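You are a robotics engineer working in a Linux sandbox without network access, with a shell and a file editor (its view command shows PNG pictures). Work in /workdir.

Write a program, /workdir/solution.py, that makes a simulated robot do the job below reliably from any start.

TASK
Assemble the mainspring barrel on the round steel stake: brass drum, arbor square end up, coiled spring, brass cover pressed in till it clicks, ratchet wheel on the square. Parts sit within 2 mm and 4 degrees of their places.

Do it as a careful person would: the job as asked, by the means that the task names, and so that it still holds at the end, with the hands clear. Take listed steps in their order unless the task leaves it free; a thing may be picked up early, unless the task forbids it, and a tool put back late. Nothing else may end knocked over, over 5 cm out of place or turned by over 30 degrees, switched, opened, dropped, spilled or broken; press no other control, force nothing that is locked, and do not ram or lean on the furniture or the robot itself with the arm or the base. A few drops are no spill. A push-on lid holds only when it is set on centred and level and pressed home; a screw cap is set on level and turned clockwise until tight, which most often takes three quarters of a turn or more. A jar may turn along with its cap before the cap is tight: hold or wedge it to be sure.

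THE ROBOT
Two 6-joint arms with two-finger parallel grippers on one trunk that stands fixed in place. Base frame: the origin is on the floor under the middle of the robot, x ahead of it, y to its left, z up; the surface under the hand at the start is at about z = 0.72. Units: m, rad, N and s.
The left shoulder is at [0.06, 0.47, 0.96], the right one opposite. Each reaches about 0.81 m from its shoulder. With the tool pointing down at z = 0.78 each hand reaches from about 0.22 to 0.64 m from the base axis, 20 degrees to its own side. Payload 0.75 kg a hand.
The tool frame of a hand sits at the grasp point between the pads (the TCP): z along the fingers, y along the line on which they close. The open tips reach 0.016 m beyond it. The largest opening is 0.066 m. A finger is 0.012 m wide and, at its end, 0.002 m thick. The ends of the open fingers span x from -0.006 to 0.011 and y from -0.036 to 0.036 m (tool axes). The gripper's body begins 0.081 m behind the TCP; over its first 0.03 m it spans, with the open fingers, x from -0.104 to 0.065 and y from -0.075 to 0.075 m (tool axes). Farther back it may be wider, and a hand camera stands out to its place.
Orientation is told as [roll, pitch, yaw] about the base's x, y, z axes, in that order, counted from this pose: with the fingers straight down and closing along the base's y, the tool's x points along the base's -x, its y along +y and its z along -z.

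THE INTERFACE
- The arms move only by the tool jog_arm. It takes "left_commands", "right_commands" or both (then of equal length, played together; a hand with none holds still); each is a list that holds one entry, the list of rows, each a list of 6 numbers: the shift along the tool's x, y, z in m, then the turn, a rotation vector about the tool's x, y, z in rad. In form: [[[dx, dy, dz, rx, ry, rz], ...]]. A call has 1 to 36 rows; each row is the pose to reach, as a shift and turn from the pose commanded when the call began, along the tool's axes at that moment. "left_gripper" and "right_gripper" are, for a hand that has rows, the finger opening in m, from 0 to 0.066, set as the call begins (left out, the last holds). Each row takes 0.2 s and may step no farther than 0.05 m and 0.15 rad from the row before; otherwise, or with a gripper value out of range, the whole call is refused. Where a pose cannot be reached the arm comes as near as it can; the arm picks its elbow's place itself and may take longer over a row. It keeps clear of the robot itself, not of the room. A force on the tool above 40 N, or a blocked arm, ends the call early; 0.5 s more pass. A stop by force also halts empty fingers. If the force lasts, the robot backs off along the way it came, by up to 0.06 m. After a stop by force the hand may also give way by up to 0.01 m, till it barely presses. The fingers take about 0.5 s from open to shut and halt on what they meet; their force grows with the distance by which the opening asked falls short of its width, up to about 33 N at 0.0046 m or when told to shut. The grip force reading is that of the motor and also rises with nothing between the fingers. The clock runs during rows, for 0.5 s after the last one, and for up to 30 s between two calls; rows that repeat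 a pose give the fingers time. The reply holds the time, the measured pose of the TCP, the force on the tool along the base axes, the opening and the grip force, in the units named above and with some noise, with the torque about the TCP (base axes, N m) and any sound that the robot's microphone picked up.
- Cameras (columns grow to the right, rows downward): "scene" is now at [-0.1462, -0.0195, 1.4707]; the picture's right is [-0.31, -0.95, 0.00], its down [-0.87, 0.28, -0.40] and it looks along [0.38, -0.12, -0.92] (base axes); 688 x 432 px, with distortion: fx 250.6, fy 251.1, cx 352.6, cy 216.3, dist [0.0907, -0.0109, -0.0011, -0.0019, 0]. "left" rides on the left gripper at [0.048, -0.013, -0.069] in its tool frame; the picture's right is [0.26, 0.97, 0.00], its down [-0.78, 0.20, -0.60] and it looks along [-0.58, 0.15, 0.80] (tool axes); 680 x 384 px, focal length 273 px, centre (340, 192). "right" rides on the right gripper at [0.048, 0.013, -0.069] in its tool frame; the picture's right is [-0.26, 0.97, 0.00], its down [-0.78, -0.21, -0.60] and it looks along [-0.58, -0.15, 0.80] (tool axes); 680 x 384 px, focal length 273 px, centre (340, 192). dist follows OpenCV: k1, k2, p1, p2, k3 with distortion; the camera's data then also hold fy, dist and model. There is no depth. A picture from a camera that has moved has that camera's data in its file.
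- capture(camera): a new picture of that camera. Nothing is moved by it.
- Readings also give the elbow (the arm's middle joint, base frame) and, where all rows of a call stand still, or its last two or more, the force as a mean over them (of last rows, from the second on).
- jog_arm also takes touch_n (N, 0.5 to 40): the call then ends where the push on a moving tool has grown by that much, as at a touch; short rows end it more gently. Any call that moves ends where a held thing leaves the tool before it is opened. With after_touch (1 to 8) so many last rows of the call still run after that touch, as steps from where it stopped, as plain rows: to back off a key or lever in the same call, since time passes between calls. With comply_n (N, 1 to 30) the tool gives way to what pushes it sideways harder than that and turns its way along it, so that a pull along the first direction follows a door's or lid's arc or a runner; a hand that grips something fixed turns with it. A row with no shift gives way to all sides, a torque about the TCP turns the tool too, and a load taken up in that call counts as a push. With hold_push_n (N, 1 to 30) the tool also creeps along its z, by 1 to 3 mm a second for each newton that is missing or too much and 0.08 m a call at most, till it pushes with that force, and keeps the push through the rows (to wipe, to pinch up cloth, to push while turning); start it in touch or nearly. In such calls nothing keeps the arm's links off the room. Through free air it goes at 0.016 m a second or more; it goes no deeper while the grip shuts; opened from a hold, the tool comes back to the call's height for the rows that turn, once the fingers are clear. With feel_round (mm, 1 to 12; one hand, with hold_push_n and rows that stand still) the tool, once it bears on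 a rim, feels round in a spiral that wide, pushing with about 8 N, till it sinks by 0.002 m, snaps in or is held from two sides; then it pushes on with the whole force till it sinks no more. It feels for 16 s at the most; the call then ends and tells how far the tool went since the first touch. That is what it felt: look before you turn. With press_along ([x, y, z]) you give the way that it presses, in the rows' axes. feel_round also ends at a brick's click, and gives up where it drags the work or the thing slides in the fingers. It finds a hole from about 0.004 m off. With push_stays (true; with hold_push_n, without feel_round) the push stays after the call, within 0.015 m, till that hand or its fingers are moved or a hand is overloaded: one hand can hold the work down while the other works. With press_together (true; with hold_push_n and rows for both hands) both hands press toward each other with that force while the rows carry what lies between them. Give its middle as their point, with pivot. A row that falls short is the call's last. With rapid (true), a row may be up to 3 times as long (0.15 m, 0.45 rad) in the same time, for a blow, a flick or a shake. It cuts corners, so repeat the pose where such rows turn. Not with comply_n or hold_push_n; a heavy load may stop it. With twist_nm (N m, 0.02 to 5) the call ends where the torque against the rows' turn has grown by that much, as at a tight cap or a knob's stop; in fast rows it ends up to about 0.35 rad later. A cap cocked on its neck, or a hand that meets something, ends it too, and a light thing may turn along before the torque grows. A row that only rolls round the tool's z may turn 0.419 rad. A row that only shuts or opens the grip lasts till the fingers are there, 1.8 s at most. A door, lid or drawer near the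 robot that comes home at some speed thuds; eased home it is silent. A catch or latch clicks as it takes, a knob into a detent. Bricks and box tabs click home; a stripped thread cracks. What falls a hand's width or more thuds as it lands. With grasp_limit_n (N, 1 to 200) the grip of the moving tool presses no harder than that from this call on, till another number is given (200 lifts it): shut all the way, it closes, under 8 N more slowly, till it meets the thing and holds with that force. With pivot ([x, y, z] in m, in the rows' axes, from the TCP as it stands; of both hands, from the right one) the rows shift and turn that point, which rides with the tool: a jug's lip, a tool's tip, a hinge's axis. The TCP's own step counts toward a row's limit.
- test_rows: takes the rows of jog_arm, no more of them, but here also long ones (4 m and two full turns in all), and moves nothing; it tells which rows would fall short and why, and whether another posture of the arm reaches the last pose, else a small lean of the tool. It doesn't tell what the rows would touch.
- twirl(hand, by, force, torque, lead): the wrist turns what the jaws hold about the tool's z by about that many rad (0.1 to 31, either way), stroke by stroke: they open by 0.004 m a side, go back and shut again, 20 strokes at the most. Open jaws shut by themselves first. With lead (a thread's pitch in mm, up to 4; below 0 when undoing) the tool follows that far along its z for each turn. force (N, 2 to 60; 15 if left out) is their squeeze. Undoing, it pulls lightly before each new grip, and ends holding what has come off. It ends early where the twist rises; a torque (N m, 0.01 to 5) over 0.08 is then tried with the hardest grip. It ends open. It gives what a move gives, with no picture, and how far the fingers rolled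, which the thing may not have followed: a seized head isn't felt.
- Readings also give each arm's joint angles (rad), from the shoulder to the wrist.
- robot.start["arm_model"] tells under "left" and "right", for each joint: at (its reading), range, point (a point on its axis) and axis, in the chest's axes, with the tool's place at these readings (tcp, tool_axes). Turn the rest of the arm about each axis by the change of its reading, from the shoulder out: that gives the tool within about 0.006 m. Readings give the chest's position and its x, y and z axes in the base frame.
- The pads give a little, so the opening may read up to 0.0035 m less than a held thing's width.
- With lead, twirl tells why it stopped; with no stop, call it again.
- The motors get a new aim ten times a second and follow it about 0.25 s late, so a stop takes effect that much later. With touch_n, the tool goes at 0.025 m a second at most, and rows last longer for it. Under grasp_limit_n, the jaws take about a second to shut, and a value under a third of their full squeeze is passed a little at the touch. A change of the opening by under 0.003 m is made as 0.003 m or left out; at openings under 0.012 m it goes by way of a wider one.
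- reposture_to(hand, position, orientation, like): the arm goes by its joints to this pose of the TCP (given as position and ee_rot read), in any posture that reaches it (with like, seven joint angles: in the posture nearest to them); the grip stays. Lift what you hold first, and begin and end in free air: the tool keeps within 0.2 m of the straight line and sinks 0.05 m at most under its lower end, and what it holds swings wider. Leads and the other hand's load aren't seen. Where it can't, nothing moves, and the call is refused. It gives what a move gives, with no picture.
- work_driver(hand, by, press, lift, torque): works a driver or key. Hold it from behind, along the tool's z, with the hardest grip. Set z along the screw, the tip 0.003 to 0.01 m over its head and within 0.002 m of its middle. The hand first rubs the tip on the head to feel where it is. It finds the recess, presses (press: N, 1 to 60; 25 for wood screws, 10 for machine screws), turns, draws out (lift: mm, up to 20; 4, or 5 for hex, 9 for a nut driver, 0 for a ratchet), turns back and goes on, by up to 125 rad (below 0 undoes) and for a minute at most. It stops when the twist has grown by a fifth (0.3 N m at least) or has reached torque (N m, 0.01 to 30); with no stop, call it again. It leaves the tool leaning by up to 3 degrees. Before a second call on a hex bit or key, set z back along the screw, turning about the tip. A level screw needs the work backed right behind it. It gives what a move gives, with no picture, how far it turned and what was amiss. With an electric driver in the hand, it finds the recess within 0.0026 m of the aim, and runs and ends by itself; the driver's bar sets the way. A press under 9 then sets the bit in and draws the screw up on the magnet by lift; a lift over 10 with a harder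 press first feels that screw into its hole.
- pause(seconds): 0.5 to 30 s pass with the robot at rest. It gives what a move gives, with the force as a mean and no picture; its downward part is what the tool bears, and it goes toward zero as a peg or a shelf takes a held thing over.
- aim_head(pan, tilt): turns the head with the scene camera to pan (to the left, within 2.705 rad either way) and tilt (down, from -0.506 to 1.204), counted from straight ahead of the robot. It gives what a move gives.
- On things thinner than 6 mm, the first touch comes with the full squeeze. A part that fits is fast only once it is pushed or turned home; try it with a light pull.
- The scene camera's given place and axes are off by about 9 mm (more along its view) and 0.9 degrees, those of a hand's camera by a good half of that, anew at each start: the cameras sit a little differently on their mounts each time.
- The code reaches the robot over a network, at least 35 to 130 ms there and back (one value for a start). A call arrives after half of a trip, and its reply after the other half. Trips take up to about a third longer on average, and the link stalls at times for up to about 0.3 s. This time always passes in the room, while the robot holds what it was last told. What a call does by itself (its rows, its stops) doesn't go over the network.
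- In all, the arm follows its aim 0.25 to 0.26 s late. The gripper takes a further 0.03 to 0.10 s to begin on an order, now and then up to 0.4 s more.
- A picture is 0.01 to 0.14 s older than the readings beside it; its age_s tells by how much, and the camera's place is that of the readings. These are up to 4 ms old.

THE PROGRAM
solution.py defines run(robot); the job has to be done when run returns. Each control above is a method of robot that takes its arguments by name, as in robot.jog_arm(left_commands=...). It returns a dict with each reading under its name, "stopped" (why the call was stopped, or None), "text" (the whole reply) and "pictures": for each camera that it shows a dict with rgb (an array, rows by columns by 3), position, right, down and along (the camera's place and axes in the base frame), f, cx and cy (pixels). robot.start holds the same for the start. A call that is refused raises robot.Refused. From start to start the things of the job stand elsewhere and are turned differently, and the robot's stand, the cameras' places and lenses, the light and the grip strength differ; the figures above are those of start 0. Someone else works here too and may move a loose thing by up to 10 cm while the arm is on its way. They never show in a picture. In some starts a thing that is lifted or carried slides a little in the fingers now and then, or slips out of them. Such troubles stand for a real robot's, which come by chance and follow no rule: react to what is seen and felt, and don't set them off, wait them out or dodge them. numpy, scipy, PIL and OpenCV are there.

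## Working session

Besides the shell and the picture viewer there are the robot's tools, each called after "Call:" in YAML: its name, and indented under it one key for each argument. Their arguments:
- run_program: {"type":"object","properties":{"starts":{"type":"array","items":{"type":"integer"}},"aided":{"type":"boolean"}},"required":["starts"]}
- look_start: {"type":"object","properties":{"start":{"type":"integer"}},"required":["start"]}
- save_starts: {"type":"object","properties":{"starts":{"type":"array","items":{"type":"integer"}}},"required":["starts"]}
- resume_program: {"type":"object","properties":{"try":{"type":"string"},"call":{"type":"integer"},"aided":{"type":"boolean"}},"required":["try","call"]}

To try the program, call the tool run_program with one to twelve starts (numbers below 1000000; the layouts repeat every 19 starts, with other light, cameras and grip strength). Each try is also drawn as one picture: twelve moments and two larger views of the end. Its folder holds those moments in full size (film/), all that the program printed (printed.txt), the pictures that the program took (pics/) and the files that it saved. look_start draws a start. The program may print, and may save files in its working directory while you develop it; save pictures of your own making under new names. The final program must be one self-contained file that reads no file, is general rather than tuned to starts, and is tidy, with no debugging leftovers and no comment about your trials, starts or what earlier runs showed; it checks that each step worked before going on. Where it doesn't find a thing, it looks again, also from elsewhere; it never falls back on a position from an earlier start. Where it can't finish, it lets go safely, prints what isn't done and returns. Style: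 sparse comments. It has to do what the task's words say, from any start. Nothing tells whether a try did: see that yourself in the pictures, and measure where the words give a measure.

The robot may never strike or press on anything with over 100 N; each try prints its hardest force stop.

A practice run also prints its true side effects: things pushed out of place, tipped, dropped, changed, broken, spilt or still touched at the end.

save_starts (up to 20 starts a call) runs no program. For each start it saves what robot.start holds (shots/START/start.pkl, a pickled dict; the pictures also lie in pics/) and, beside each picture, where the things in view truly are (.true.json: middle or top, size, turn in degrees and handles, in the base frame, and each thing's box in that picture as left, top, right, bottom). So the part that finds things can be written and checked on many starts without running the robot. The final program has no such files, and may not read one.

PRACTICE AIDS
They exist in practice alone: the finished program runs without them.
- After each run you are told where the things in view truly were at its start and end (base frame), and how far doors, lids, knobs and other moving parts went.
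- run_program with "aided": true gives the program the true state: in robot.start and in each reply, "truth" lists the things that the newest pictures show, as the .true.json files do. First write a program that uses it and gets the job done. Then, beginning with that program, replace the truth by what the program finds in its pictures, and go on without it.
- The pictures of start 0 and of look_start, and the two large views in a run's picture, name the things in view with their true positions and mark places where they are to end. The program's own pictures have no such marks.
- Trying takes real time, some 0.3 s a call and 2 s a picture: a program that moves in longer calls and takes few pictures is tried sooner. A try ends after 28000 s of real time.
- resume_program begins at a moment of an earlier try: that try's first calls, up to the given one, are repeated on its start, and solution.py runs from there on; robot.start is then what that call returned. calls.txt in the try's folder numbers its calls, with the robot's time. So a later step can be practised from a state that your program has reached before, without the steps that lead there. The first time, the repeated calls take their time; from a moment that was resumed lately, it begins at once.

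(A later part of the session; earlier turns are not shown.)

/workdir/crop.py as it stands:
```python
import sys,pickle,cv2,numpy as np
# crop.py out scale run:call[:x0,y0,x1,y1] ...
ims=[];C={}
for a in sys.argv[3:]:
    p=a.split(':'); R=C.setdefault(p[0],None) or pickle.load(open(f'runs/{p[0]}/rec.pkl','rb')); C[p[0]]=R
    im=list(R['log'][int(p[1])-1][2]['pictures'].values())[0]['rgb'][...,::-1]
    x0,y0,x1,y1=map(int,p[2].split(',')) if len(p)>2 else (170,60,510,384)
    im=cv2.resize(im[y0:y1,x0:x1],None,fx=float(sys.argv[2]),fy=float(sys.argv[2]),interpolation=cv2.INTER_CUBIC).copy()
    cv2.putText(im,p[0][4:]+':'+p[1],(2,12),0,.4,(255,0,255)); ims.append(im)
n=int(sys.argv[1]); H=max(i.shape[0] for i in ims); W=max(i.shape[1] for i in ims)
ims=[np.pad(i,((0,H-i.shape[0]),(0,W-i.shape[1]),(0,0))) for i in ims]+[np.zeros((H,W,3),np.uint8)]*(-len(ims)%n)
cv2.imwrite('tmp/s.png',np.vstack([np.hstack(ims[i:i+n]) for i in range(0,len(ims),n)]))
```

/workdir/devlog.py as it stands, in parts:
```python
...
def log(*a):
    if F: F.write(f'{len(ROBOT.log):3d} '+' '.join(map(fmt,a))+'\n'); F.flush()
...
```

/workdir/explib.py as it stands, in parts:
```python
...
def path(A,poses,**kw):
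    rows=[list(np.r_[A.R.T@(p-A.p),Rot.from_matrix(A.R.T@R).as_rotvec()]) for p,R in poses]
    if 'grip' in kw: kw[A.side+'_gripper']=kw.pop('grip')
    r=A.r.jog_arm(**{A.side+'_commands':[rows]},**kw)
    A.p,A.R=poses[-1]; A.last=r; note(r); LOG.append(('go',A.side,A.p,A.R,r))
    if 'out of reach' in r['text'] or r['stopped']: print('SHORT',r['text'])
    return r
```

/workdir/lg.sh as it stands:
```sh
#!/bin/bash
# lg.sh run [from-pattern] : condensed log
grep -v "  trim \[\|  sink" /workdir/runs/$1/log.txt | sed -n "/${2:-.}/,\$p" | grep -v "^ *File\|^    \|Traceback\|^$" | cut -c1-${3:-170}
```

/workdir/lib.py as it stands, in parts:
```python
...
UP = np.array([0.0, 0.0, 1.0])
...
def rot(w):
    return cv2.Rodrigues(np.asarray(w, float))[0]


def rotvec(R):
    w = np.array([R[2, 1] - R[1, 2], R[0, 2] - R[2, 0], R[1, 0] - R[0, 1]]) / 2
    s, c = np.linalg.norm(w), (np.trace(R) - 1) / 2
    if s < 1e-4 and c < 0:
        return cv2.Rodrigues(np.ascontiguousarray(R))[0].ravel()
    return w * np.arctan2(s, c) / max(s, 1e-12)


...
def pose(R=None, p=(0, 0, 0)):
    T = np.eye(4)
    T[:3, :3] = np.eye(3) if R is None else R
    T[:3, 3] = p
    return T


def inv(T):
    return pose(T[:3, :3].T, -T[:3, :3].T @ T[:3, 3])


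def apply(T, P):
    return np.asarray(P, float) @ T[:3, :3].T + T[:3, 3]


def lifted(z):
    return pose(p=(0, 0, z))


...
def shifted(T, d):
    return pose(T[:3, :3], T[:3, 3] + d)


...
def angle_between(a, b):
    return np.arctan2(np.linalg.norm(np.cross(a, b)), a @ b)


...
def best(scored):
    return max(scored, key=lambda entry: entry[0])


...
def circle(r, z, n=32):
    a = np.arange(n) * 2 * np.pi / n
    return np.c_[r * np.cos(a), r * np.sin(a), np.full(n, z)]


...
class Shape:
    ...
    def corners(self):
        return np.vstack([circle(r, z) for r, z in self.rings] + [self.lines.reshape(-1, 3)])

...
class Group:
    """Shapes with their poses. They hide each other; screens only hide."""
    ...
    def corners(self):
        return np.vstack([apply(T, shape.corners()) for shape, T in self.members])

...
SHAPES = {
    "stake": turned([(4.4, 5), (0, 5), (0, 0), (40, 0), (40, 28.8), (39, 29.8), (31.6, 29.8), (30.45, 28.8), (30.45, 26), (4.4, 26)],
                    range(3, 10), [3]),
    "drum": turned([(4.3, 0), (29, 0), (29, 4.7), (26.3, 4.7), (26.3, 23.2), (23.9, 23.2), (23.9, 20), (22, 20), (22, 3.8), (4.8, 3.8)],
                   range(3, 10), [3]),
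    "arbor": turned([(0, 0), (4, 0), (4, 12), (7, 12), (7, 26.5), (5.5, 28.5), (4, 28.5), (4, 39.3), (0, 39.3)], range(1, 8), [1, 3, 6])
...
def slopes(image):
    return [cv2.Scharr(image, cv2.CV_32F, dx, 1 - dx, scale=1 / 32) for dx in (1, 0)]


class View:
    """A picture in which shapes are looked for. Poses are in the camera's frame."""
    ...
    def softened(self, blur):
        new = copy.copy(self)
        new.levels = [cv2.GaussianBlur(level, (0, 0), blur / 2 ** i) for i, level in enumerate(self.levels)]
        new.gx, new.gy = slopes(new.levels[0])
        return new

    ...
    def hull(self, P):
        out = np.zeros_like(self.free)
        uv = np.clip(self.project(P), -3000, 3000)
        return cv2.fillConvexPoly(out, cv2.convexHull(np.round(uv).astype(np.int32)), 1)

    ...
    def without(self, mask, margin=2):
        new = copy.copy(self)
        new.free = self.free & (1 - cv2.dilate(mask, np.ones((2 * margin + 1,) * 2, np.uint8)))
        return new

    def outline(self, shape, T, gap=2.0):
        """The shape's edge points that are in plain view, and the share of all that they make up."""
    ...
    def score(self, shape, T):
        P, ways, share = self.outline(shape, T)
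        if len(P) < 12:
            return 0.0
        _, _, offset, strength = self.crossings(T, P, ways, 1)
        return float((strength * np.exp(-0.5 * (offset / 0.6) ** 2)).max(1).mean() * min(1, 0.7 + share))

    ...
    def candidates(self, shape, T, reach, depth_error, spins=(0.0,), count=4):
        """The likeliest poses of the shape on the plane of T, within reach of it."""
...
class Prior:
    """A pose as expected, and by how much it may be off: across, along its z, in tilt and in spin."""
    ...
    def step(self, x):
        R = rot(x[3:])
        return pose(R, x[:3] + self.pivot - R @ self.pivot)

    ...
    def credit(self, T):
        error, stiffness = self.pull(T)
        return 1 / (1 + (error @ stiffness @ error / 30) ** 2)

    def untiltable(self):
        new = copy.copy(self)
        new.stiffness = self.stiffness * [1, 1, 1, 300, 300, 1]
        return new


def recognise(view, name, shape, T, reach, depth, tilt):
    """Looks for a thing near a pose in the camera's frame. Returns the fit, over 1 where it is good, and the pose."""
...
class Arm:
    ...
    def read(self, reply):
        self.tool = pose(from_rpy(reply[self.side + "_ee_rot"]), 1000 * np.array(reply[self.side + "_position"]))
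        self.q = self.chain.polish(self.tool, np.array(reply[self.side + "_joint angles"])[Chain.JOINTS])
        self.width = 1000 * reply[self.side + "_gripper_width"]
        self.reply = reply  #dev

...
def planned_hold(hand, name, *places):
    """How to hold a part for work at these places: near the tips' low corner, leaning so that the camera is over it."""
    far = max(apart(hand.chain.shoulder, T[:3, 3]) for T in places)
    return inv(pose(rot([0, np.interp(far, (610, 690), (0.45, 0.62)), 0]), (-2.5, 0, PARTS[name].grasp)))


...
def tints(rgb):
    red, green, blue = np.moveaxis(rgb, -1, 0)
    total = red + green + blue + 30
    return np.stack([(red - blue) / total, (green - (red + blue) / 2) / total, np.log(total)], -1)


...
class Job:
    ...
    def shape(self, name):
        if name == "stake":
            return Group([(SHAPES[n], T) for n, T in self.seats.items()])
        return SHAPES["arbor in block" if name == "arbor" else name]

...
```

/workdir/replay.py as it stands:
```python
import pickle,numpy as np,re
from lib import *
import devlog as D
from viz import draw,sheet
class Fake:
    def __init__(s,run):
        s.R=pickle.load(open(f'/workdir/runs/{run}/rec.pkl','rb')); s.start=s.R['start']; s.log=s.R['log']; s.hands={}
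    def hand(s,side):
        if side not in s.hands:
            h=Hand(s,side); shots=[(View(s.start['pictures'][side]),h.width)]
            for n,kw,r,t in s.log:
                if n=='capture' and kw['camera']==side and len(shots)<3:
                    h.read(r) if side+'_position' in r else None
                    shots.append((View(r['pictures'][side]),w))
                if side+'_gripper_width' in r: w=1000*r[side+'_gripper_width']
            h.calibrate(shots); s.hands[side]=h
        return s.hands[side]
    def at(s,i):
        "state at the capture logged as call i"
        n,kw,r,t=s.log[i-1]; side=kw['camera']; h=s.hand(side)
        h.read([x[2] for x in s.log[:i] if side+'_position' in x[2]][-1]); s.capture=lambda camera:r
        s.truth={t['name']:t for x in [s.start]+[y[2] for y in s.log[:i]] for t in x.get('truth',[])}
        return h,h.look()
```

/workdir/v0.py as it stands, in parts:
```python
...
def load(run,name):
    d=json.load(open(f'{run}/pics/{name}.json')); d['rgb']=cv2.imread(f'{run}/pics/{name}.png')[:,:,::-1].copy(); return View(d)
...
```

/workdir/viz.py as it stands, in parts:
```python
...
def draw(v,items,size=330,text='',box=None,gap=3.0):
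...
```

```bash
cd /workdir; ./lg.sh 025_start79 "===== cover" 150 | head -56; grep -h "over rim\|opened" runs/025_*/log.txt | awk '{printf "%s%s ", ($2=="over"?"R":""), $NF}'; echo; tail -5 runs/025_start83/log.txt | cut -c1-170
```

```text
139 ===== cover
141 yaw right 1.31 cost 0.14 [0.7 1.0 1.0 -0.2 1.5 -0.5]
143 refind cover 1.96 d [10.2 9.2 -2.7] sag [2.4 -2.1 1.1] at [458.8 -181.4 717.3]
144 yaw right 1.31 cost -0.96 [0.8 1.1 0.9 -0.3 1.5 -0.5]
146 refind cover 1.94 d [3.4 -7.0 -0.6] sag [0.3 -0.7 0.1] at [462.2 -188.4 716.7]
148 refind cover 1.86 d [0.2 -0.8 0.1] sag [0.2 0.4 0.0] at [462.4 -189.2 716.8]
154 grasp miss [-0.0 0.0 -0.1]
156 gripped 14.90 [-0.1 -1.9 5.5] 32.40
159 held cover 1.51 [-0.7 -1.9 5.6] tilt [-26.5 -0.3] spin -76.14 w 14.90
159 spot [300.0 100.0 720.0]
162 yaw right 5.11 cost 0.22 [1.0 1.1 1.0 0.5 0.9 2.0]
175 opened 0.00
180 yaw left 4.71 cost 0.14 [1.1 0.9 1.2 -0.2 1.4 -0.4]
182 refind cover 2.06 d [6.9 0.5 4.9] sag [0.7 -0.9 0.3] at [307.3 103.7 722.3]
183 yaw left 4.71 cost -0.99 [1.1 0.9 1.2 -0.2 1.4 -0.4]
185 refind cover 0.03 d [0.0 0.0 0.0] sag [0.7 -0.9 0.3] at [307.3 103.7 722.3]
185 TROUBLE Lost('the cover was not found')
190 survey cover [348.9 146.6 720.0] 0.32 (array([354., 148., 725.]), 0, 7.0)
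191 yaw left 1.05 cost 0.29 [0.6 0.7 1.8 0.7 0.8 1.1]
193 refind cover 2.12 d [2.2 7.0 0.5] sag [0.9 -1.4 0.4] at [351.1 153.6 720.5]
194 yaw left 1.05 cost -0.86 [0.6 0.7 1.8 0.8 0.7 1.0]
196 refind cover 2.04 d [1.2 -4.8 -1.1] sag [-0.1 -0.7 -0.0] at [352.3 148.8 719.4]
198 refind cover 2.01 d [0.3 -0.4 0.0] sag [-0.9 -0.1 -0.4] at [352.6 148.4 719.5]
204 grasp miss [-0.5 -1.7 -0.1]
206 gripped 14.60 [-0.2 -3.5 5.5] 32.00
209 held cover 1.76 [-1.6 -2.6 6.0] tilt [-26.7 -2.1] spin -62.51 w 14.60
210 yaw left 0.92 cost 0.08 [0.6 0.8 1.4 0.5 1.1 1.2]
212 held cover 1.70 [-1.5 -2.6 5.8] tilt [-26.9 -1.8] spin -62.69 w 14.60
212 refind stake 0.96 d [0.0 0.0 0.0] sag [0.9 -1.4 0.4] at [422.0 101.0 721.1]
212 refind stake 0.96 d [0.0 0.0 0.0] sag [0.9 -1.4 0.4] at [422.0 101.0 721.1]
212 TROUBLE Lost('the stake was not found')
215 survey stake [547.8 347.3 720.0] 0.12 (array([420., 100., 735.]), 0, -90.0)
216 yaw left 4.45 cost 0.16 [0.4 0.8 1.3 -0.5 1.2 -1.1]
218 held cover 1.92 [-1.6 -2.8 5.6] tilt [-25.8 0.6] spin -63.28 w 13.90
218 refind stake 0.24 d [0.0 0.0 0.0] sag [-0.3 -1.3 -0.2] at [547.8 347.3 720.0]
218 refind stake 0.24 d [0.0 0.0 0.0] sag [-0.3 -1.3 -0.2] at [547.8 347.3 720.0]
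218 TROUBLE Lost('the stake was not found')
221 survey stake [549.8 292.7 720.0] 0.09 (array([420., 100., 735.]), 0, -90.0)
222 yaw left 1.70 cost 0.20 [0.2 0.7 1.5 0.6 0.9 1.5]
224 held cover 1.85 [-1.5 -2.4 8.8] tilt [-26.4 -1.5] spin -62.68 w 13.90
224 TROUBLE Misfit('the cover has slid to the very tips of the fingers')
225 spot [352.6 148.4 719.5]
226 yaw left 0.92 cost 0.15 [0.6 0.7 1.8 0.7 0.8 1.0]
242 opened -0.30
245 yaw left 0.92 cost 0.07 [0.6 0.7 1.8 0.7 0.8 1.0]
247 refind cover 2.11 d [-4.3 4.5 1.7] sag [1.7 0.2 0.9] at [348.9 151.0 720.3]
248 yaw left 0.92 cost -0.91 [0.6 0.7 1.8 0.7 0.8 1.0]
250 refind cover 2.04 d [4.0 -3.4 -0.9] sag [-0.2 -0.4 -0.1] at [352.8 147.6 719.4]
252 refind cover 2.05 d [0.3 -0.3 -0.2] sag [-1.1 0.2 -0.5] at [353.2 147.3 719.3]
259 grasp miss [-0.3 -2.3 0.3]
261 gripped 13.90 [0.5 -3.6 5.7] 32.10
264 held cover 1.83 [-1.4 -2.3 5.8] tilt [-26.4 -2.3] spin -61.91 w 13.90
265 yaw left 1.18 cost 0.40 [0.2 0.9 1.2 0.5 1.2 1.1]
267 held cover 1.79 [-1.4 -2.2 6.1] tilt [-26.5 -2.2] spin -61.96 w 13.90
267 refind stake 0.32 d [0.0 0.0 0.0] sag [-1.1 0.2 -0.5] at [549.8 292.7 720.0]
267 refind stake 0.27 d [0.0 0.0 0.0] sag [-1.1 0.2 -0.5] at [549.8 292.7 720.0]
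-0.20 0.20 0.30 R1.62 -0.20 -0.50 0.00 0.00 -0.10 0.40 R-1.09 R0.67 R1.07 0.40 -0.10 -0.40 0.00 0.00 0.10 0.30 R2.21 0.10 -0.50 -0.10 -0.10 0.00 0.40 R-0.07 R2.43 0.20 0.40 -0.30 -0.10 -0.50 0.20 -0.20 R-0.64 R0.90 0.30 -0.50 -0.50 0.00 -0.30 -0.50 0.20 R0.38 R2.74 0.40 -0.40 0.10 0.20 0.00 0.50 R3.14 -0.10 0.00 -0.30 0.60 -0.60 -0.40 0.40 -0.10 R0.29 R1.84 0.50 -0.10 0.00 -0.10 -0.20 0.40 R-1.40 R-1.31 R1.40 0.20 -0.40 -0.20 -0.10 -0.50 -0.10 0.50 R1.43 0.20 0.10 -0.40 -0.20 -0.00 -0.10 -0.50 R0.27 R2.19 -0.60 -0.40 0.00 -0.40 0.00 0.40 R0.84 -0.20 -0.10 -0.10 -0.10 
239   seat arbor 1.38 [-0.7 -0.5 17.9] tilt [1.5 1.0] spin -8.47 (array([369., 150., 766.]), 1, -98.0)
239   seat cover 3.15 [0.2 -0.2 46.6] tilt [0.0 -0.0] spin 22.84 (array([369., 150., 772.]), 0, 32.0)
239   seat ratchet 1.36 [0.7 0.1 59.4] tilt [-0.0 -0.0] spin 83.69 (array([369., 150., 783.]), 0, -98.0)
239   seat spring 0.88 [0.0 0.0 29.7] tilt [0.0 0.0] spin 0.01 (array([369., 150., 757.]), 0, 124.0)
240 real 356.03
```

```bash
cd /workdir; python3 crop.py 3 1.2 025_start79:212 025_start79:138 025_start79:215:170,60,510,384; python3 - <<'E'
import glob,re,numpy as np,collections
S=collections.defaultdict(list)
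for f in sorted(glob.glob('runs/02[1235]_*/log.txt')):
    ph='start';held=None
    for l in open(f):
        w=l.split()
        if '=====' in l: ph=w[2]
        if len(w)>2 and w[1]=='held': held=w[0]
        if 'refind stake' in l: S[ph,held==w[0]].append((float(w[3]),f[5:16],w[0]))
for k,v in S.items():
    v=sorted(v); g=[x for x in v if x[0]>0.5]; print(k,len(v),np.percentile([x[0] for x in g],[0,5,25,50]).round(2),[x for x in g[:4]],'false',max([x[0] for x in v if x[0]<=.5],default=0))
E
grep -h "TROUBLE Lost" runs/0[12]*/log.txt | awk '{print $4}' | sort | uniq -c
```

```text
('start', False) 161 [0.77 1.54 1.71 1.84] [(0.77, '021_start46', '15'), (0.77, '021_start46', '15'), (1.41, '021_start46', '31'), (1.48, '021_start46', '29')] false 0.5
('drum', True) 86 [1.38 1.5  1.67 1.81] [(1.38, '023_start73', '55'), (1.39, '021_start42', '53'), (1.39, '025_start83', '44'), (1.47, '021_start47', '40')] false 0
('drum', False) 43 [1.38 1.43 1.5  1.59] [(1.38, '025_start83', '64'), (1.4, '021_start46', '118'), (1.43, '025_start79', '57'), (1.45, '021_start47', '56')] false 0
('arbor', True) 86 [1.09 1.31 1.46 1.54] [(1.09, '025_start70', '100'), (1.15, '023_start70', '87'), (1.2, '025_start79', '78'), (1.24, '025_start69', '84')] false 0
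('arbor', False) 43 [1.4  1.43 1.47 1.58] [(1.4, '022_start61', '106'), (1.4, '023_start73', '113'), (1.43, '025_start83', '107'), (1.44, '021_start47', '100')] false 0
('spring', True) 129 [1.14 1.3  1.5  1.61] [(1.14, '025_start83', '129'), (1.19, '023_start69', '165'), (1.21, '025_start69', '157'), (1.21, '025_start79', '120')] false 0
('spring', False) 70 [0.68 0.73 1.17 1.48] [(0.68, '023_start70', '188'), (0.68, '023_start70', '188'), (0.73, '023_start70', '163'), (0.73, '023_start70', '163')] false 0.3
('cover', True) 88 [0.96 1.18 1.39 1.49] [(0.96, '025_start79', '212'), (0.96, '025_start79', '212'), (1.11, '025_start70', '215'), (1.17, '025_start69', '236')] false 0.4
('cover', False) 39 [1.32 1.37 1.52 1.57] [(1.32, '021_start46', '262'), (1.35, '021_start47', '223'), (1.37, '025_start78', '261'), (1.44, '025_start77', '275')] false 0
('ratchet', True) 76 [1.31 1.43 1.52 1.62] [(1.31, '025_start69', '286'), (1.39, '021_start47', '246'), (1.4, '025_start69', '288'), (1.42, '023_start71', '249')] false 0
('ratchet', False) 38 [1.3  1.33 1.43 1.5 ] [(1.3, '021_start47', '271'), (1.3, '025_start83', '239'), (1.34, '025_start77', '321'), (1.36, '023_start73', '271')] false 0
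      1 arbor
      3 cover
     16 drum
     22 ratchet
      9 spring
     18 stakeTraceback (most recent call last):
  File "/workdir/crop.py", line 6, in <module>
    im=list(R['log'][int(p[1])-1][2]['pictures'].values())[0]['rgb'][...,::-1]
       ~~~~~~~~~~~~~~~~~~~~~~~~~~~~~~~~~~~~~~~~~~~~~~~~~~~^^^
IndexError: list index out of range
```

View /workdir/tmp/s.png

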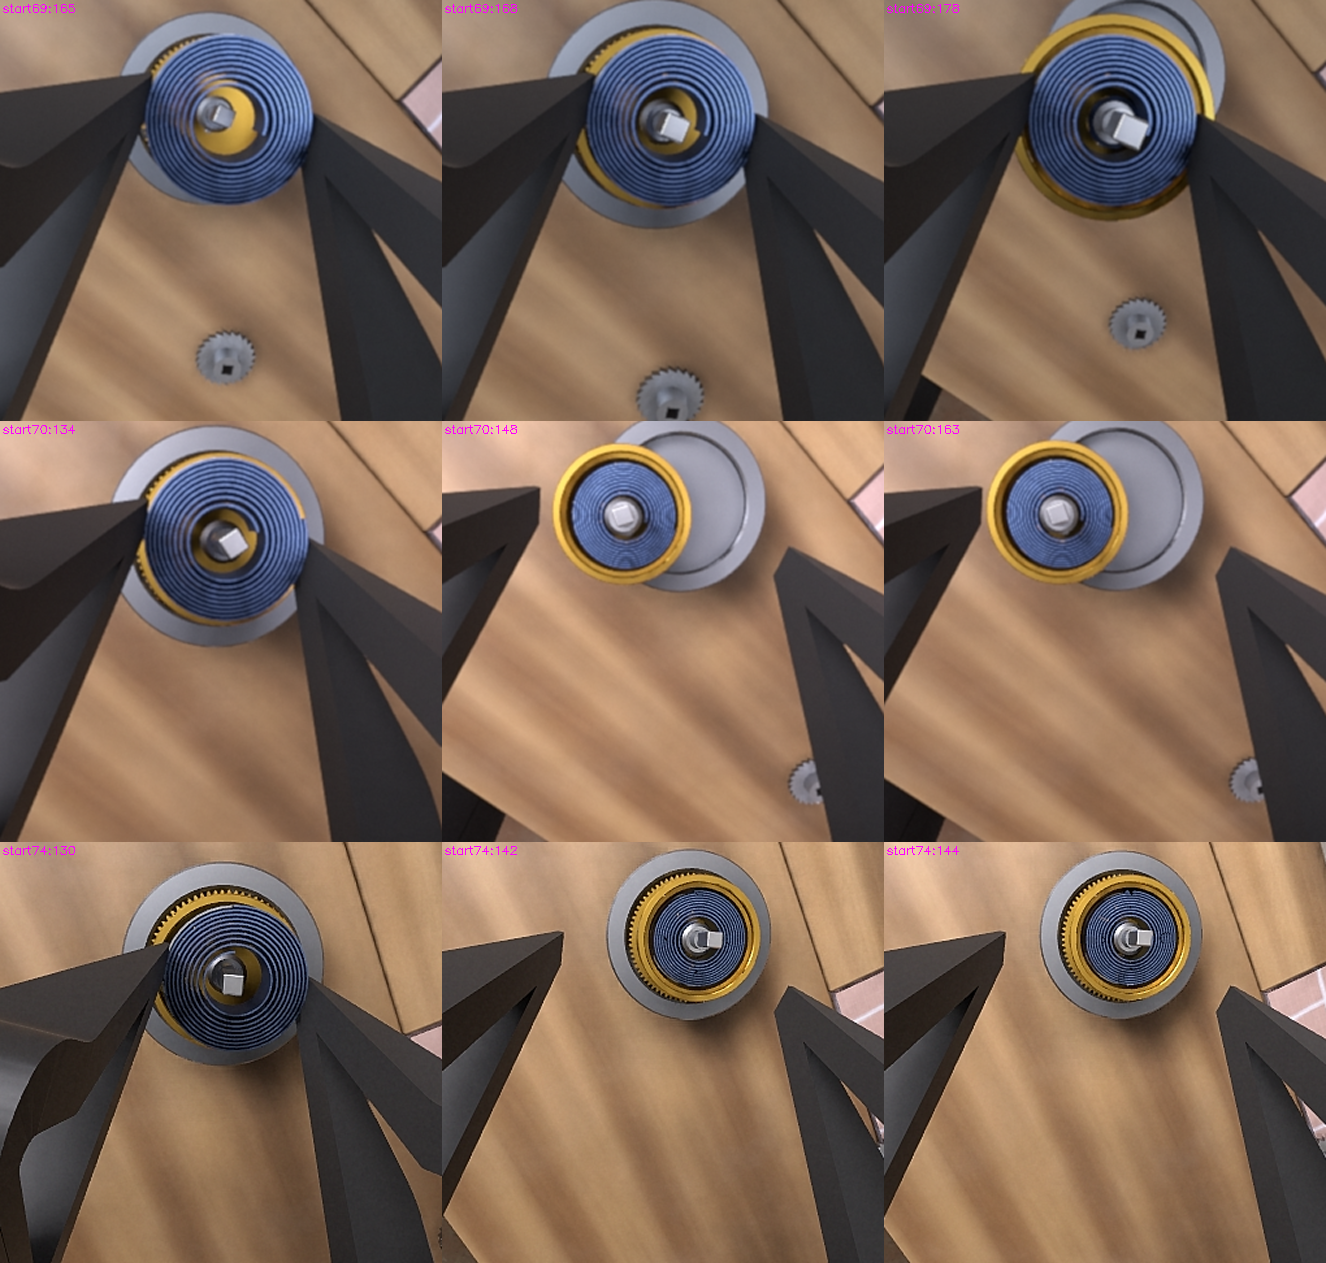

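```bash
cd /workdir; cat viz.py; cat > tmp/t79.py <<'E'
import sys; sys.path.insert(0,'/workdir')
from replay import *
import glob
ims=[]
for run,c,cargo in (('025_start79',212,'cover'),('025_start70',215,'cover'),('025_start70',100,'arbor')):
    F=Fake(run); job=pickle.load(open(glob.glob(f'runs/{run}/ck_{cargo}_*.pkl')[0],'rb'))
    h,v=F.at(c); h.sag=job.fitter.sag
    v=v.without(v.hull(apply(h.tips@planned_hold(h,cargo,job.places['stake']),SHAPES[cargo].corners())))
    G=job.shape('stake'); fit,T=recognise(v,'stake',G,inv(h.camera)@job.places['stake'],45,10,.07)
    print(fit,v.outline(G,T)[2],[ (n,round(v.score(Group([(SHAPES[n],S)],[(SHAPES[m],U) for m,U in job.seats.items() if m!=n]),T),2)) for n,S in job.seats.items()])
    ims.append(draw(v,[(G,T)],380,run))
cv2.imwrite('tmp/s.png',np.hstack(ims))
E
python3 tmp/t79.py
```

```text
import cv2,numpy as np,json
from lib import apply,pose,proper
def loadpic(run,name):
    d=json.load(open(f'{run}/pics/{name}.json')); d['rgb']=cv2.imread(f'{run}/pics/{name}.png')[:,:,::-1].copy(); return d
def campose(p): return pose(proper(np.c_[p['right'],p['down'],p['along']]),1000*np.array(p['position']))
def draw(v,items,size=330,text='',box=None,gap=3.0):
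    uv=[v.project(apply(T,v.outline(s,T,gap)[0])) for s,T in items]
    if box is None:
        a=np.vstack([v.project(apply(T,s.corners())) for s,T in items]); c=(a.min(0)+a.max(0))/2; h=np.ptp(a,axis=0).max()/2+6
    else: c=np.array(box[:2],float); h=box[2]
    sc=size/2/h
    m=cv2.warpAffine(np.ascontiguousarray(v.rgb[:,:,::-1]).astype(np.uint8),np.array([[sc,0,size/2-sc*c[0]],[0,sc,size/2-sc*c[1]]]),(size,size),flags=cv2.INTER_CUBIC)
    for U,col in zip(uv,[(0,255,0),(255,0,255),(255,255,0),(0,0,255)]*3):
        for p in ((U-c)*sc+size/2): cv2.circle(m,(int(p[0]*16),int(p[1]*16)),11,col,-1,cv2.LINE_AA,4)
    cv2.putText(m,text,(3,13),0,0.42,(0,0,0),3); cv2.putText(m,text,(3,13),0,0.42,(255,255,255),1)
    return m
def sheet(ims,cols,out='/workdir/tmp/m.png'):
    ims=list(ims)
    while len(ims)%cols: ims.append(np.zeros_like(ims[0]))
    cv2.imwrite(out,np.vstack([np.hstack(ims[i:i+cols]) for i in range(0,len(ims),cols)]))
1.4556110711684196 0.6865127582017011 [('stake', 0.54), ('drum', 0.6), ('arbor', 0.44), ('spring', 0.35)]
1.2892048269552985 0.1423097974822113 [('stake', 0.52), ('drum', 0.57), ('arbor', 0.0), ('spring', 0.0)]
1.5346839197638151 0.5963091118800461 [('stake', 0.52), ('drum', 0.58)]
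```

View /workdir/tmp/s.png

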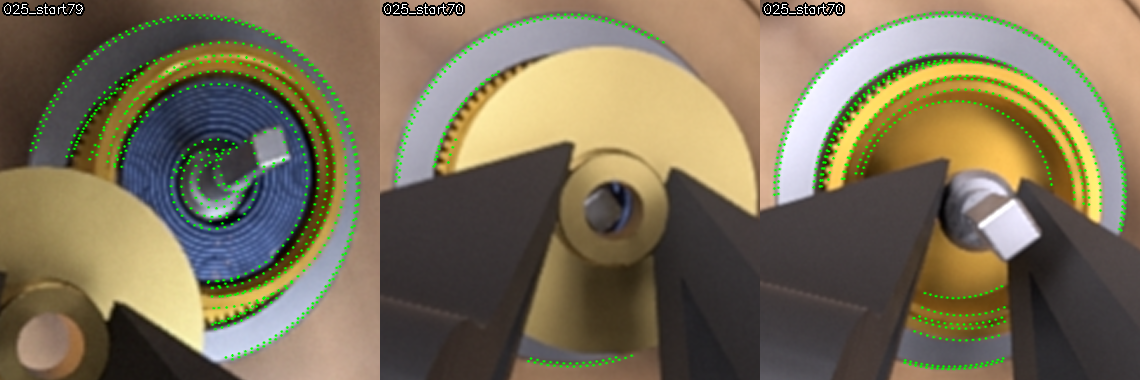

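```bash
cd /workdir; cat > tmp/mkstack.py <<'E'
import sys; sys.path.insert(0,'/workdir')
from replay import *
import glob
out=[]
for d in sorted(glob.glob('runs/025_*')+glob.glob('runs/022_*')):
    L=open(d+'/log.txt').read().split('\n'); F=Fake(d[5:]); ph=None; done=set()
    for l in L:
        w=l.split()
        if '=====' in l: ph=w[2]
        if len(w)>2 and w[1]=='held': held=w
        if ph and 'refind stake' in l and ph not in done and held[0]==w[0]:
            done.add(ph); job=pickle.load(open(glob.glob(f'{d}/ck_{ph}_*.pkl')[0],'rb'))
            h,v=F.at(int(w[0])); h.sag=job.fitter.sag
            v=v.without(v.hull(apply(h.tips@planned_hold(h,ph,job.places['stake']),SHAPES[ph].corners())),4)
            G=job.shape('stake'); fit,T=recognise(v,'stake',G,inv(h.camera)@job.places['stake'],45,10,.07)
            out.append((d,ph,v.rgb.astype(np.uint8),v.free,v.K,job.seats,T,fit,inv(h.camera)@job.places['stake']))
pickle.dump(out,open('tmp/stack.pkl','wb')); print(len(out),np.percentile([o[7] for o in out],[0,5,50]))
E
python3 tmp/mkstack.py; cat > tmp/tstack.py <<'E'
import sys,time; sys.path.insert(0,'/workdir')
from replay import *
out=pickle.load(open('tmp/stack.pkl','rb')); rng=np.random.default_rng(0); bad=[];t=time.time();n=0
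for d,ph,rgb,free,K,seats,T,fit,_ in out[int(sys.argv[2])::2]:
    v=View(dict(rgb=rgb,f=K[0,0],cx=K[0,2]+.5,cy=K[1,2]+.5)); v.free=free
    G=Group([(SHAPES[n],S) for n,S in seats.items()])
    for k in range(2):
        a=rng.uniform(0,7); w=T[:3,:3]@rot(UP*a)[0]*np.radians(float(sys.argv[1]))
        S=shifted(pose(rot(w))@T,rng.normal(0,3,3))
        f,U=recognise(v,'stake',G,S,45,10,.07); n+=1
        e=np.degrees(angle_between(U[:3,2],T[:3,2]))
        if e>1.5 or f<fit-.2: bad.append(f'{d[-2:]}{ph} {f:.2f}/{fit:.2f} {e:.1f}')
print(len(bad),'of',n,(time.time()-t)/n,bad[:14])
E
export OMP_NUM_THREADS=1; python3 tmp/tstack.py 6 0 & python3 tmp/tstack.py 4 1; wait
```

```text
114 [0.36 1.42 1.67]
19 of 114 1.0207956297355785 ['58cover 1.22/1.76 4.2', '60cover 1.29/1.80 4.3', '60cover 1.22/1.80 5.2', '61spring 0.96/1.45 3.9', '62cover 1.16/1.61 5.5', '62cover 1.20/1.61 4.2', '65spring 1.13/1.68 5.2', '67cover 1.27/1.88 3.1', '67cover 1.25/1.88 4.7', '69cover 0.99/1.67 5.9', '77arbor 0.90/1.39 6.2', '78spring 1.06/1.46 5.2', '78ratchet 0.99/1.57 5.3', '79cover 0.92/1.46 3.3']
11 of 114 1.037769679437604 ['57cover 1.05/1.49 4.9', '62ratchet 0.54/0.36 5.1', '62ratchet 0.77/0.36 10.0', '65cover 1.16/1.68 4.9', '65cover 1.17/1.68 5.0', '68cover 0.87/1.71 0.9', '68cover 1.14/1.71 4.3', '78cover 1.10/1.45 5.3', '80spring 1.09/1.63 3.5', '81cover 1.32/1.67 5.4', '84drum 1.07/1.86 11.7']
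```

```bash
cd /workdir; cat > tmp/tstack2.py <<'E'
import sys,time; sys.path.insert(0,'/workdir')
from replay import *
import lib
out=[o for o in pickle.load(open('tmp/stack.pkl','rb')) if o[7]>1.3]
def mk(dirs,size,spreads,rounds,depthn=True):
    def settle(self, shape, T, prior):
        def rated(T):
            return self.score(shape, T) * prior.credit(T), T
        kept = best(rated(self.fit(shape, T, p, (3.0, 2.2, 1.6, 1.2, 0.8, 0.5))) for p in (prior, prior.untiltable()))
        tilt = min(prior.tilt, size)
        for r in range(rounds):
            before, T = kept
            pivot = apply(T, prior.pivot)
            nudges = [shifted(T, pivot * s * min(0.03, prior.along / pivot[2])) for s in (-1, 1)]
            nudges += [T @ prior.step(np.r_[0,0,0,w]) for w in circle(tilt,0,dirs) if tilt > 0.015]
            for N in nudges:
                kept = best([kept, rated(self.fit(shape, N, prior, spreads))])
            if kept[0] < before + 0.02:
                break
        return rated(self.fit(shape, kept[1], prior, (0.6, 0.5, 0.4)))
    return settle
V={'base':mk(4,.05,(1.4,.9,.6),2),'6x.07':mk(6,.07,(1.4,.9,.6),3),'4x.07w':mk(4,.07,(2.2,1.4,.9,.6,.5,.4),3),'6x.07w':mk(6,.07,(2.2,1.4,.9,.6,.5,.4),3),'4x.05l':mk(4,.05,(1.4,1.2,1.0,.8,.6,.5),3)}
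for name in sys.argv[1:]:
  View.settle=V[name]; rng=np.random.default_rng(0); bad=[];t=time.time();n=0
  for d,ph,rgb,free,K,seats,T,fit,_ in out:
    v=View(dict(rgb=rgb,f=K[0,0],cx=K[0,2]+.5,cy=K[1,2]+.5)); v.free=free
    G=Group([(SHAPES[n],S) for n,S in seats.items()])
    a=rng.uniform(0,7); w=T[:3,:3]@rot(UP*a)[0]*np.radians(6)
    S=shifted(pose(rot(w))@T,rng.normal(0,3,3))
    f,U=recognise(v,'stake',G,S,45,10,.07); n+=1
    e=np.degrees(angle_between(U[:3,2],T[:3,2]))
    if f<fit-.15: bad.append(f'{d[-2:]}{ph} {f:.2f}/{fit:.2f} {e:.1f}')
  print(name,len(bad),'of',n,round((time.time()-t)/n,2),bad[:6],flush=True)
E
export OMP_NUM_THREADS=1; python3 tmp/tstack2.py base 4x.07w & python3 tmp/tstack2.py 6x.07 4x.05l ; wait
```

```text
base 13 of 113 1.14 ['58cover 1.22/1.76 4.2', '60cover 1.29/1.80 4.3', '62cover 1.16/1.61 5.5', '65cover 1.12/1.68 4.9', '68cover 1.05/1.71 5.4', '74cover 1.09/1.70 3.2']
6x.07 10 of 113 1.4 ['62cover 1.18/1.61 5.5', '65cover 1.12/1.68 4.8', '68cover 1.05/1.71 5.4', '74cover 1.10/1.70 3.4', '77cover 1.01/1.37 3.5', '78cover 1.15/1.45 5.2']
4x.07w 7 of 113 1.76 ['62cover 1.17/1.61 5.5', '74cover 1.10/1.70 3.2', '78cover 1.15/1.45 5.2', '80cover 1.14/1.74 9.0', '81cover 1.32/1.67 5.5', '83cover 0.96/1.50 3.5']
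4x.05l 12 of 113 1.67 ['58cover 1.21/1.76 4.9', '62cover 1.16/1.61 5.5', '65cover 1.12/1.68 4.9', '68cover 1.05/1.71 5.4', '74cover 1.09/1.70 3.0', '77cover 1.00/1.37 3.4']
```

```bash
cd /workdir; cat > tmp/tstack3.py <<'E'
import sys,time; sys.path.insert(0,'/workdir')
from replay import *
import lib
out=[o for o in pickle.load(open('tmp/stack.pkl','rb')) if o[7]>1.3]
def multi(v,G,S,dirs=4,size=.075):
    middle=G.corners()[:,2].mean()
    f,T=recognise(v,'stake',G,S,45,10,.07)
    r=[(f,T)]
    for w in circle(size,0,dirs):
        U=T@lifted(middle)@pose(rot(w))@lifted(-middle)
        C=v.candidates(G,U,4,4,count=1)[0]
        p=Prior(C,8,10,.07,height=middle)
        C=v.fit(G,C,p,(2.2,1.6,1.2,.8,.6,.5)); r.append((v.score(G,C)/.36,C))
    return best(r)
for name in sys.argv[1:]:
  rng=np.random.default_rng(0); bad=[];t=time.time();n=0;F=[]
  for d,ph,rgb,free,K,seats,T,fit,_ in out:
    v=View(dict(rgb=rgb,f=K[0,0],cx=K[0,2]+.5,cy=K[1,2]+.5)); v.free=free
    G=Group([(SHAPES[n],S) for n,S in seats.items() if n!='spring' or 'S' not in name],[(SHAPES[n],S) for n,S in seats.items() if n=='spring' and 'S' in name])
    if 'B' in name: v=v.softened(1.0)
    a=rng.uniform(0,7); w=T[:3,:3]@rot(UP*a)[0]*np.radians(6)
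    S=shifted(pose(rot(w))@T,rng.normal(0,3,3))
    f,U=multi(v,G,S) if 'M' in name else recognise(v,'stake',G,S,45,10,.07); n+=1
    e=np.degrees(angle_between(U[:3,2],T[:3,2])); F.append(f)
    if e>1.5: bad.append(f'{d[-2:]}{ph} {f:.2f}/{fit:.2f} {e:.1f}')
  print(name,len(bad),'of',n,round((time.time()-t)/n,2),np.percentile(F,[0,5,50]),bad[:6],flush=True)
E
export OMP_NUM_THREADS=1; python3 tmp/tstack3.py S SM & python3 tmp/tstack3.py M B ; wait
```

```text
S 15 of 113 1.04 [0.95 1.13 1.62] ['58cover 1.19/1.76 3.6', '60cover 1.25/1.80 5.5', '62cover 1.15/1.61 5.8', '65cover 1.17/1.68 4.9', '67cover 1.31/1.88 4.5', '69cover 1.04/1.67 2.0']
M 6 of 113 1.25 [1.01 1.32 1.66] ['62cover 1.16/1.61 5.5', '68cover 1.05/1.71 5.4', '77cover 1.01/1.37 3.4', '78cover 1.15/1.45 5.2', '80cover 1.14/1.74 9.0', '81cover 1.32/1.67 5.5']
SM 9 of 113 1.08 [0.98 1.2  1.65] ['60cover 1.25/1.80 5.5', '62cover 1.15/1.61 5.8', '69cover 1.07/1.67 4.1', '74cover 1.16/1.70 3.3', '77cover 1.11/1.37 5.6', '79cover 0.98/1.46 8.6']
B 18 of 113 1.0 [0.87 0.94 1.34] ['57ratchet 0.92/1.63 3.7', '58cover 1.04/1.76 3.1', '60drum 1.47/2.02 2.1', '62spring 0.95/1.61 4.9', '62cover 1.05/1.61 5.3', '63drum 1.31/1.66 1.5']
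```

```bash
cd /workdir; cat > tmp/tstack4.py <<'E'
import sys,time; sys.path.insert(0,'/workdir')
from replay import *
import lib
out=[o for o in pickle.load(open('tmp/stack.pkl','rb')) if o[7]>1.3]
def multi(v,G,S,tilts,depth):
    middle=G.corners()[:,2].mean()
    f,T=recognise(v,'stake',G,S,45,10,.07)
    r=[(f*.36,T)]
    base=pose(S[:3,:3],apply(T,UP*middle))
    for w in tilts:
        U=base@pose(rot(w))@lifted(-middle)
        C=v.candidates(G,U,4,depth,count=1)[0]
        C=v.fit(G,C,Prior(C,8,10,.07,height=middle),(2.2,1.6,1.2,.8,.6,.5)); r.append((v.score(G,C),C))
    s,T=best(r); return s/.36,T
V={'6':(circle(.075,0,6),10),'18':(np.vstack([circle(.055,0,6),circle(.11,0,12)]),10),'8':(circle(.085,0,8),10),'8d':(circle(.085,0,8),4)}
for name in sys.argv[1:]:
  rng=np.random.default_rng(0); bad=[];t=time.time();n=0;F=[]
  for d,ph,rgb,free,K,seats,T,fit,_ in out:
    v=View(dict(rgb=rgb,f=K[0,0],cx=K[0,2]+.5,cy=K[1,2]+.5)); v.free=free
    G=Group([(SHAPES[n],S) for n,S in seats.items()])
    a=rng.uniform(0,7); w=T[:3,:3]@rot(UP*a)[0]*np.radians(6)
    S=shifted(pose(rot(w))@T,rng.normal(0,3,3))
    f,U=multi(v,G,S,*V[name]); n+=1
    e=np.degrees(angle_between(U[:3,2],T[:3,2])); F.append(f)
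    if e>1.5: bad.append(f'{d[-2:]}{ph} {f:.2f}/{fit:.2f} {e:.1f}')
  print(name,len(bad),'of',n,round((time.time()-t)/n,2),np.percentile(F,[0,5,50]),bad[:6],flush=True)
E
export OMP_NUM_THREADS=1; python3 tmp/tstack4.py 6 8d & python3 tmp/tstack4.py 18 ; wait
```

```text
6 10 of 113 1.18 [0.98 1.15 1.65] ['58cover 1.22/1.76 6.1', '62cover 1.16/1.61 5.5', '65cover 1.12/1.68 4.9', '68cover 1.06/1.71 5.4', '77cover 1.02/1.37 3.4', '78cover 1.15/1.45 5.2']
18 6 of 113 1.59 [1.02 1.32 1.67] ['62cover 1.16/1.61 5.5', '65cover 1.12/1.68 4.9', '77cover 1.02/1.37 3.5', '78cover 1.15/1.45 5.2', '80cover 1.14/1.74 9.0', '81cover 1.32/1.67 5.5']
8d 9 of 113 1.28 [1.02 1.17 1.66] ['58drum 1.81/1.79 1.5', '62cover 1.18/1.61 5.4', '65cover 1.14/1.68 7.7', '68cover 1.06/1.71 5.4', '77cover 1.02/1.37 3.5', '78cover 1.15/1.45 5.2']
```

```bash
cd /workdir; cat > tmp/tstack5.py <<'E'
import sys,time; sys.path.insert(0,'/workdir')
from replay import *
out=[o for o in pickle.load(open('tmp/stack.pkl','rb')) if o[7]>1.3]
rng=np.random.default_rng(0); ims=[]
for d,ph,rgb,free,K,seats,T,fit,_ in out:
    a=rng.uniform(0,7); w=T[:3,:3]@rot(UP*a)[0]*np.radians(6); S=shifted(pose(rot(w))@T,rng.normal(0,3,3))
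    if d[-2:]+ph not in ('62cover','65cover','80cover'): continue
    v=View(dict(rgb=rgb,f=K[0,0],cx=K[0,2]+.5,cy=K[1,2]+.5)); v.free=free
    G=Group([(SHAPES[n],S) for n,S in seats.items()])
    f,U=recognise(v,'stake',G,S,45,10,.07); E=inv(T)@U
    C=v.candidates(G,T,4,10,count=1)[0]
    print(d,f,apply(E,UP*35),np.degrees(rotvec(E[:3,:3])),'start',np.degrees(rotvec((inv(T)@S)[:3,:3])),'cand at truth',apply(inv(T)@C,UP*35),'eye',inv(T)[:3,3])
    ims.append(draw(v,[(G,U)],380,d))
cv2.imwrite('tmp/s.png',np.hstack(ims))
E
python3 tmp/tstack5.py
```

```text
runs/022_start62 1.1623698775577904 [ 2.03 -1.02 35.69] [2.03 5.14 0.07] start [3.35 4.97 0.  ] cand at truth [ 8.75 -0.58 17.98] eye [-38.73  25.18 188.83]
runs/022_start65 1.1243517322131604 [-2.51 -0.18 38.17] [ 3.77 -3.09  0.  ] start [ 4.66 -3.78 -0.  ] cand at truth [ 8.16 -3.84 17.85] eye [-33.47  34.52 190.02]
runs/025_start80 1.1361570484705026 [ 2.85 -1.52 22.99] [ 4.64 -7.76  0.24] start [-0.33 -5.99 -0.  ] cand at truth [ 7.7  -4.21 18.17] eye [-29.33  37.85 187.14]
```

View /workdir/tmp/s.png

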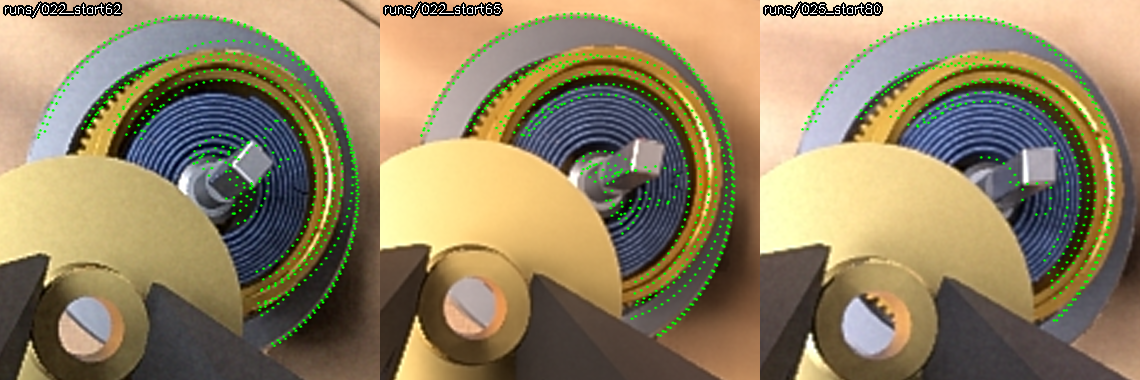

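```bash
cd /workdir; cat > tmp/tstack6.py <<'E'
import sys,time; sys.path.insert(0,'/workdir')
from replay import *
import lib
out=[o for o in pickle.load(open('tmp/stack.pkl','rb')) if o[7]>1.3]
def bare(shape,keep):
    s=copy.copy(shape); s.rings=shape.rings[keep]; return s
BOLD=dict(SHAPES,stake=bare(SHAPES['stake'],[0,1]),drum=bare(SHAPES['drum'],[1]),spring=bare(SHAPES['spring'],[]),arbor=bare(SHAPES['arbor'],[]),cover=bare(SHAPES['cover'],[4]))
BOLD['spring'].walls=np.zeros((0,3)); BOLD['spring'].lines=np.array([[[0,0,0],[0,0,1.]]])
def tinted(v,blur=0.8,gain=200):
    new=copy.copy(v); t=tints(cv2.GaussianBlur(v.rgb,(0,0),blur))*np.float32([gain,2*gain,10])
    new.levels=[t.astype(np.float32)]
    for _ in range(2): new.levels.append(cv2.pyrDown(new.levels[-1]))
    new.gx,new.gy=slopes(new.levels[0]); return new
def coarse(v,G,seats,S,name):
    middle=G.corners()[:,2].mean()
    B=Group([(BOLD[n],U) for n,U in seats.items()]) if 'b' in name else G
    w=tinted(v) if 't' in name else v
    r=[]
    for C in w.candidates(B,S,45,10,count=3)+[S]:
        p=Prior(C,8,10,.07,height=middle)
        C=w.settle(B,C,p)[1]
        r.append(v.settle(G,C,p))
    s,T=best(r); return s/.36,T
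def hop(v,G,S):
    middle=G.corners()[:,2].mean(); f,T=recognise(v,'stake',G,S,45,10,.07); kept=(f*.36,T); g=np.random.default_rng(1)
    for k in range(60):
        if kept[0]>.36*1.55: break
        p=Prior(pose(S[:3,:3],kept[1][:3,3]),8,10,.07,height=middle)
        C=v.fit(G,kept[1]@p.step(g.normal(0,1,6)*[1.5,1.5,5,.06,.06,0]),p,(2.2,1.6,1.2,.8,.6,.5)); kept=best([kept,(v.score(G,C),C)])
    return kept[0]/.36,kept[1]
for name in sys.argv[1:]:
  rng=np.random.default_rng(0); bad=[];t=time.time();n=0;F=[]
  for d,ph,rgb,free,K,seats,T,fit,_ in out:
    v=View(dict(rgb=rgb,f=K[0,0],cx=K[0,2]+.5,cy=K[1,2]+.5)); v.free=free
    G=Group([(SHAPES[n],S) for n,S in seats.items()])
    a=rng.uniform(0,7); w=T[:3,:3]@rot(UP*a)[0]*np.radians(6)
    S=shifted(pose(rot(w))@T,rng.normal(0,3,3)+[10,10,0])
    f,U=hop(v,G,S) if name=='hop' else recognise(v,'stake',G,S,45,10,.07) if name=='0' else coarse(v,G,seats,S,name); n+=1
    e=np.degrees(angle_between(U[:3,2],T[:3,2])); F.append(f)
    if e>1.5: bad.append(f'{d[-2:]}{ph} {f:.2f}/{fit:.2f} {e:.1f}')
  print(name,len(bad),'of',n,round((time.time()-t)/n,2),np.percentile(F,[0,5,50]),bad[:6],flush=True)
E
export OMP_NUM_THREADS=1; python3 tmp/tstack6.py b bt 0 & python3 tmp/tstack6.py hop t; wait
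```

```text
b 16 of 113 1.21 [0.85 1.   1.61] ['59arbor 0.99/1.63 10.4', '60spring 1.05/1.88 2.8', '60cover 1.02/1.80 5.8', '65spring 0.97/1.68 6.3', '65cover 1.12/1.68 4.8', '68cover 0.88/1.71 4.5']
hop 1 of 113 1.59 [1.04 1.42 1.65] ['68cover 1.04/1.71 3.3']
bt 17 of 113 1.3 [0.67 0.98 1.62] ['60cover 1.00/1.80 6.5', '62arbor 0.98/1.56 7.1', '62cover 0.97/1.61 3.3', '63spring 0.97/1.58 3.8', '64arbor 0.83/1.73 8.7', '64spring 1.12/1.79 5.5']
t 9 of 113 1.79 [0.91 1.15 1.63] ['57spring 1.63/1.42 1.8', '62cover 0.91/1.61 10.4', '64spring 1.11/1.79 5.5', '65cover 1.14/1.68 5.6', '74cover 1.10/1.70 3.2', '80cover 1.15/1.74 4.9']
0 15 of 113 1.17 [0.83 1.08 1.62] ['58cover 1.24/1.76 2.6', '59ratchet 0.83/1.67 6.2', '60cover 1.20/1.80 5.5', '62cover 1.17/1.61 5.5', '64spring 1.12/1.79 5.6', '65spring 1.14/1.68 5.3']
```

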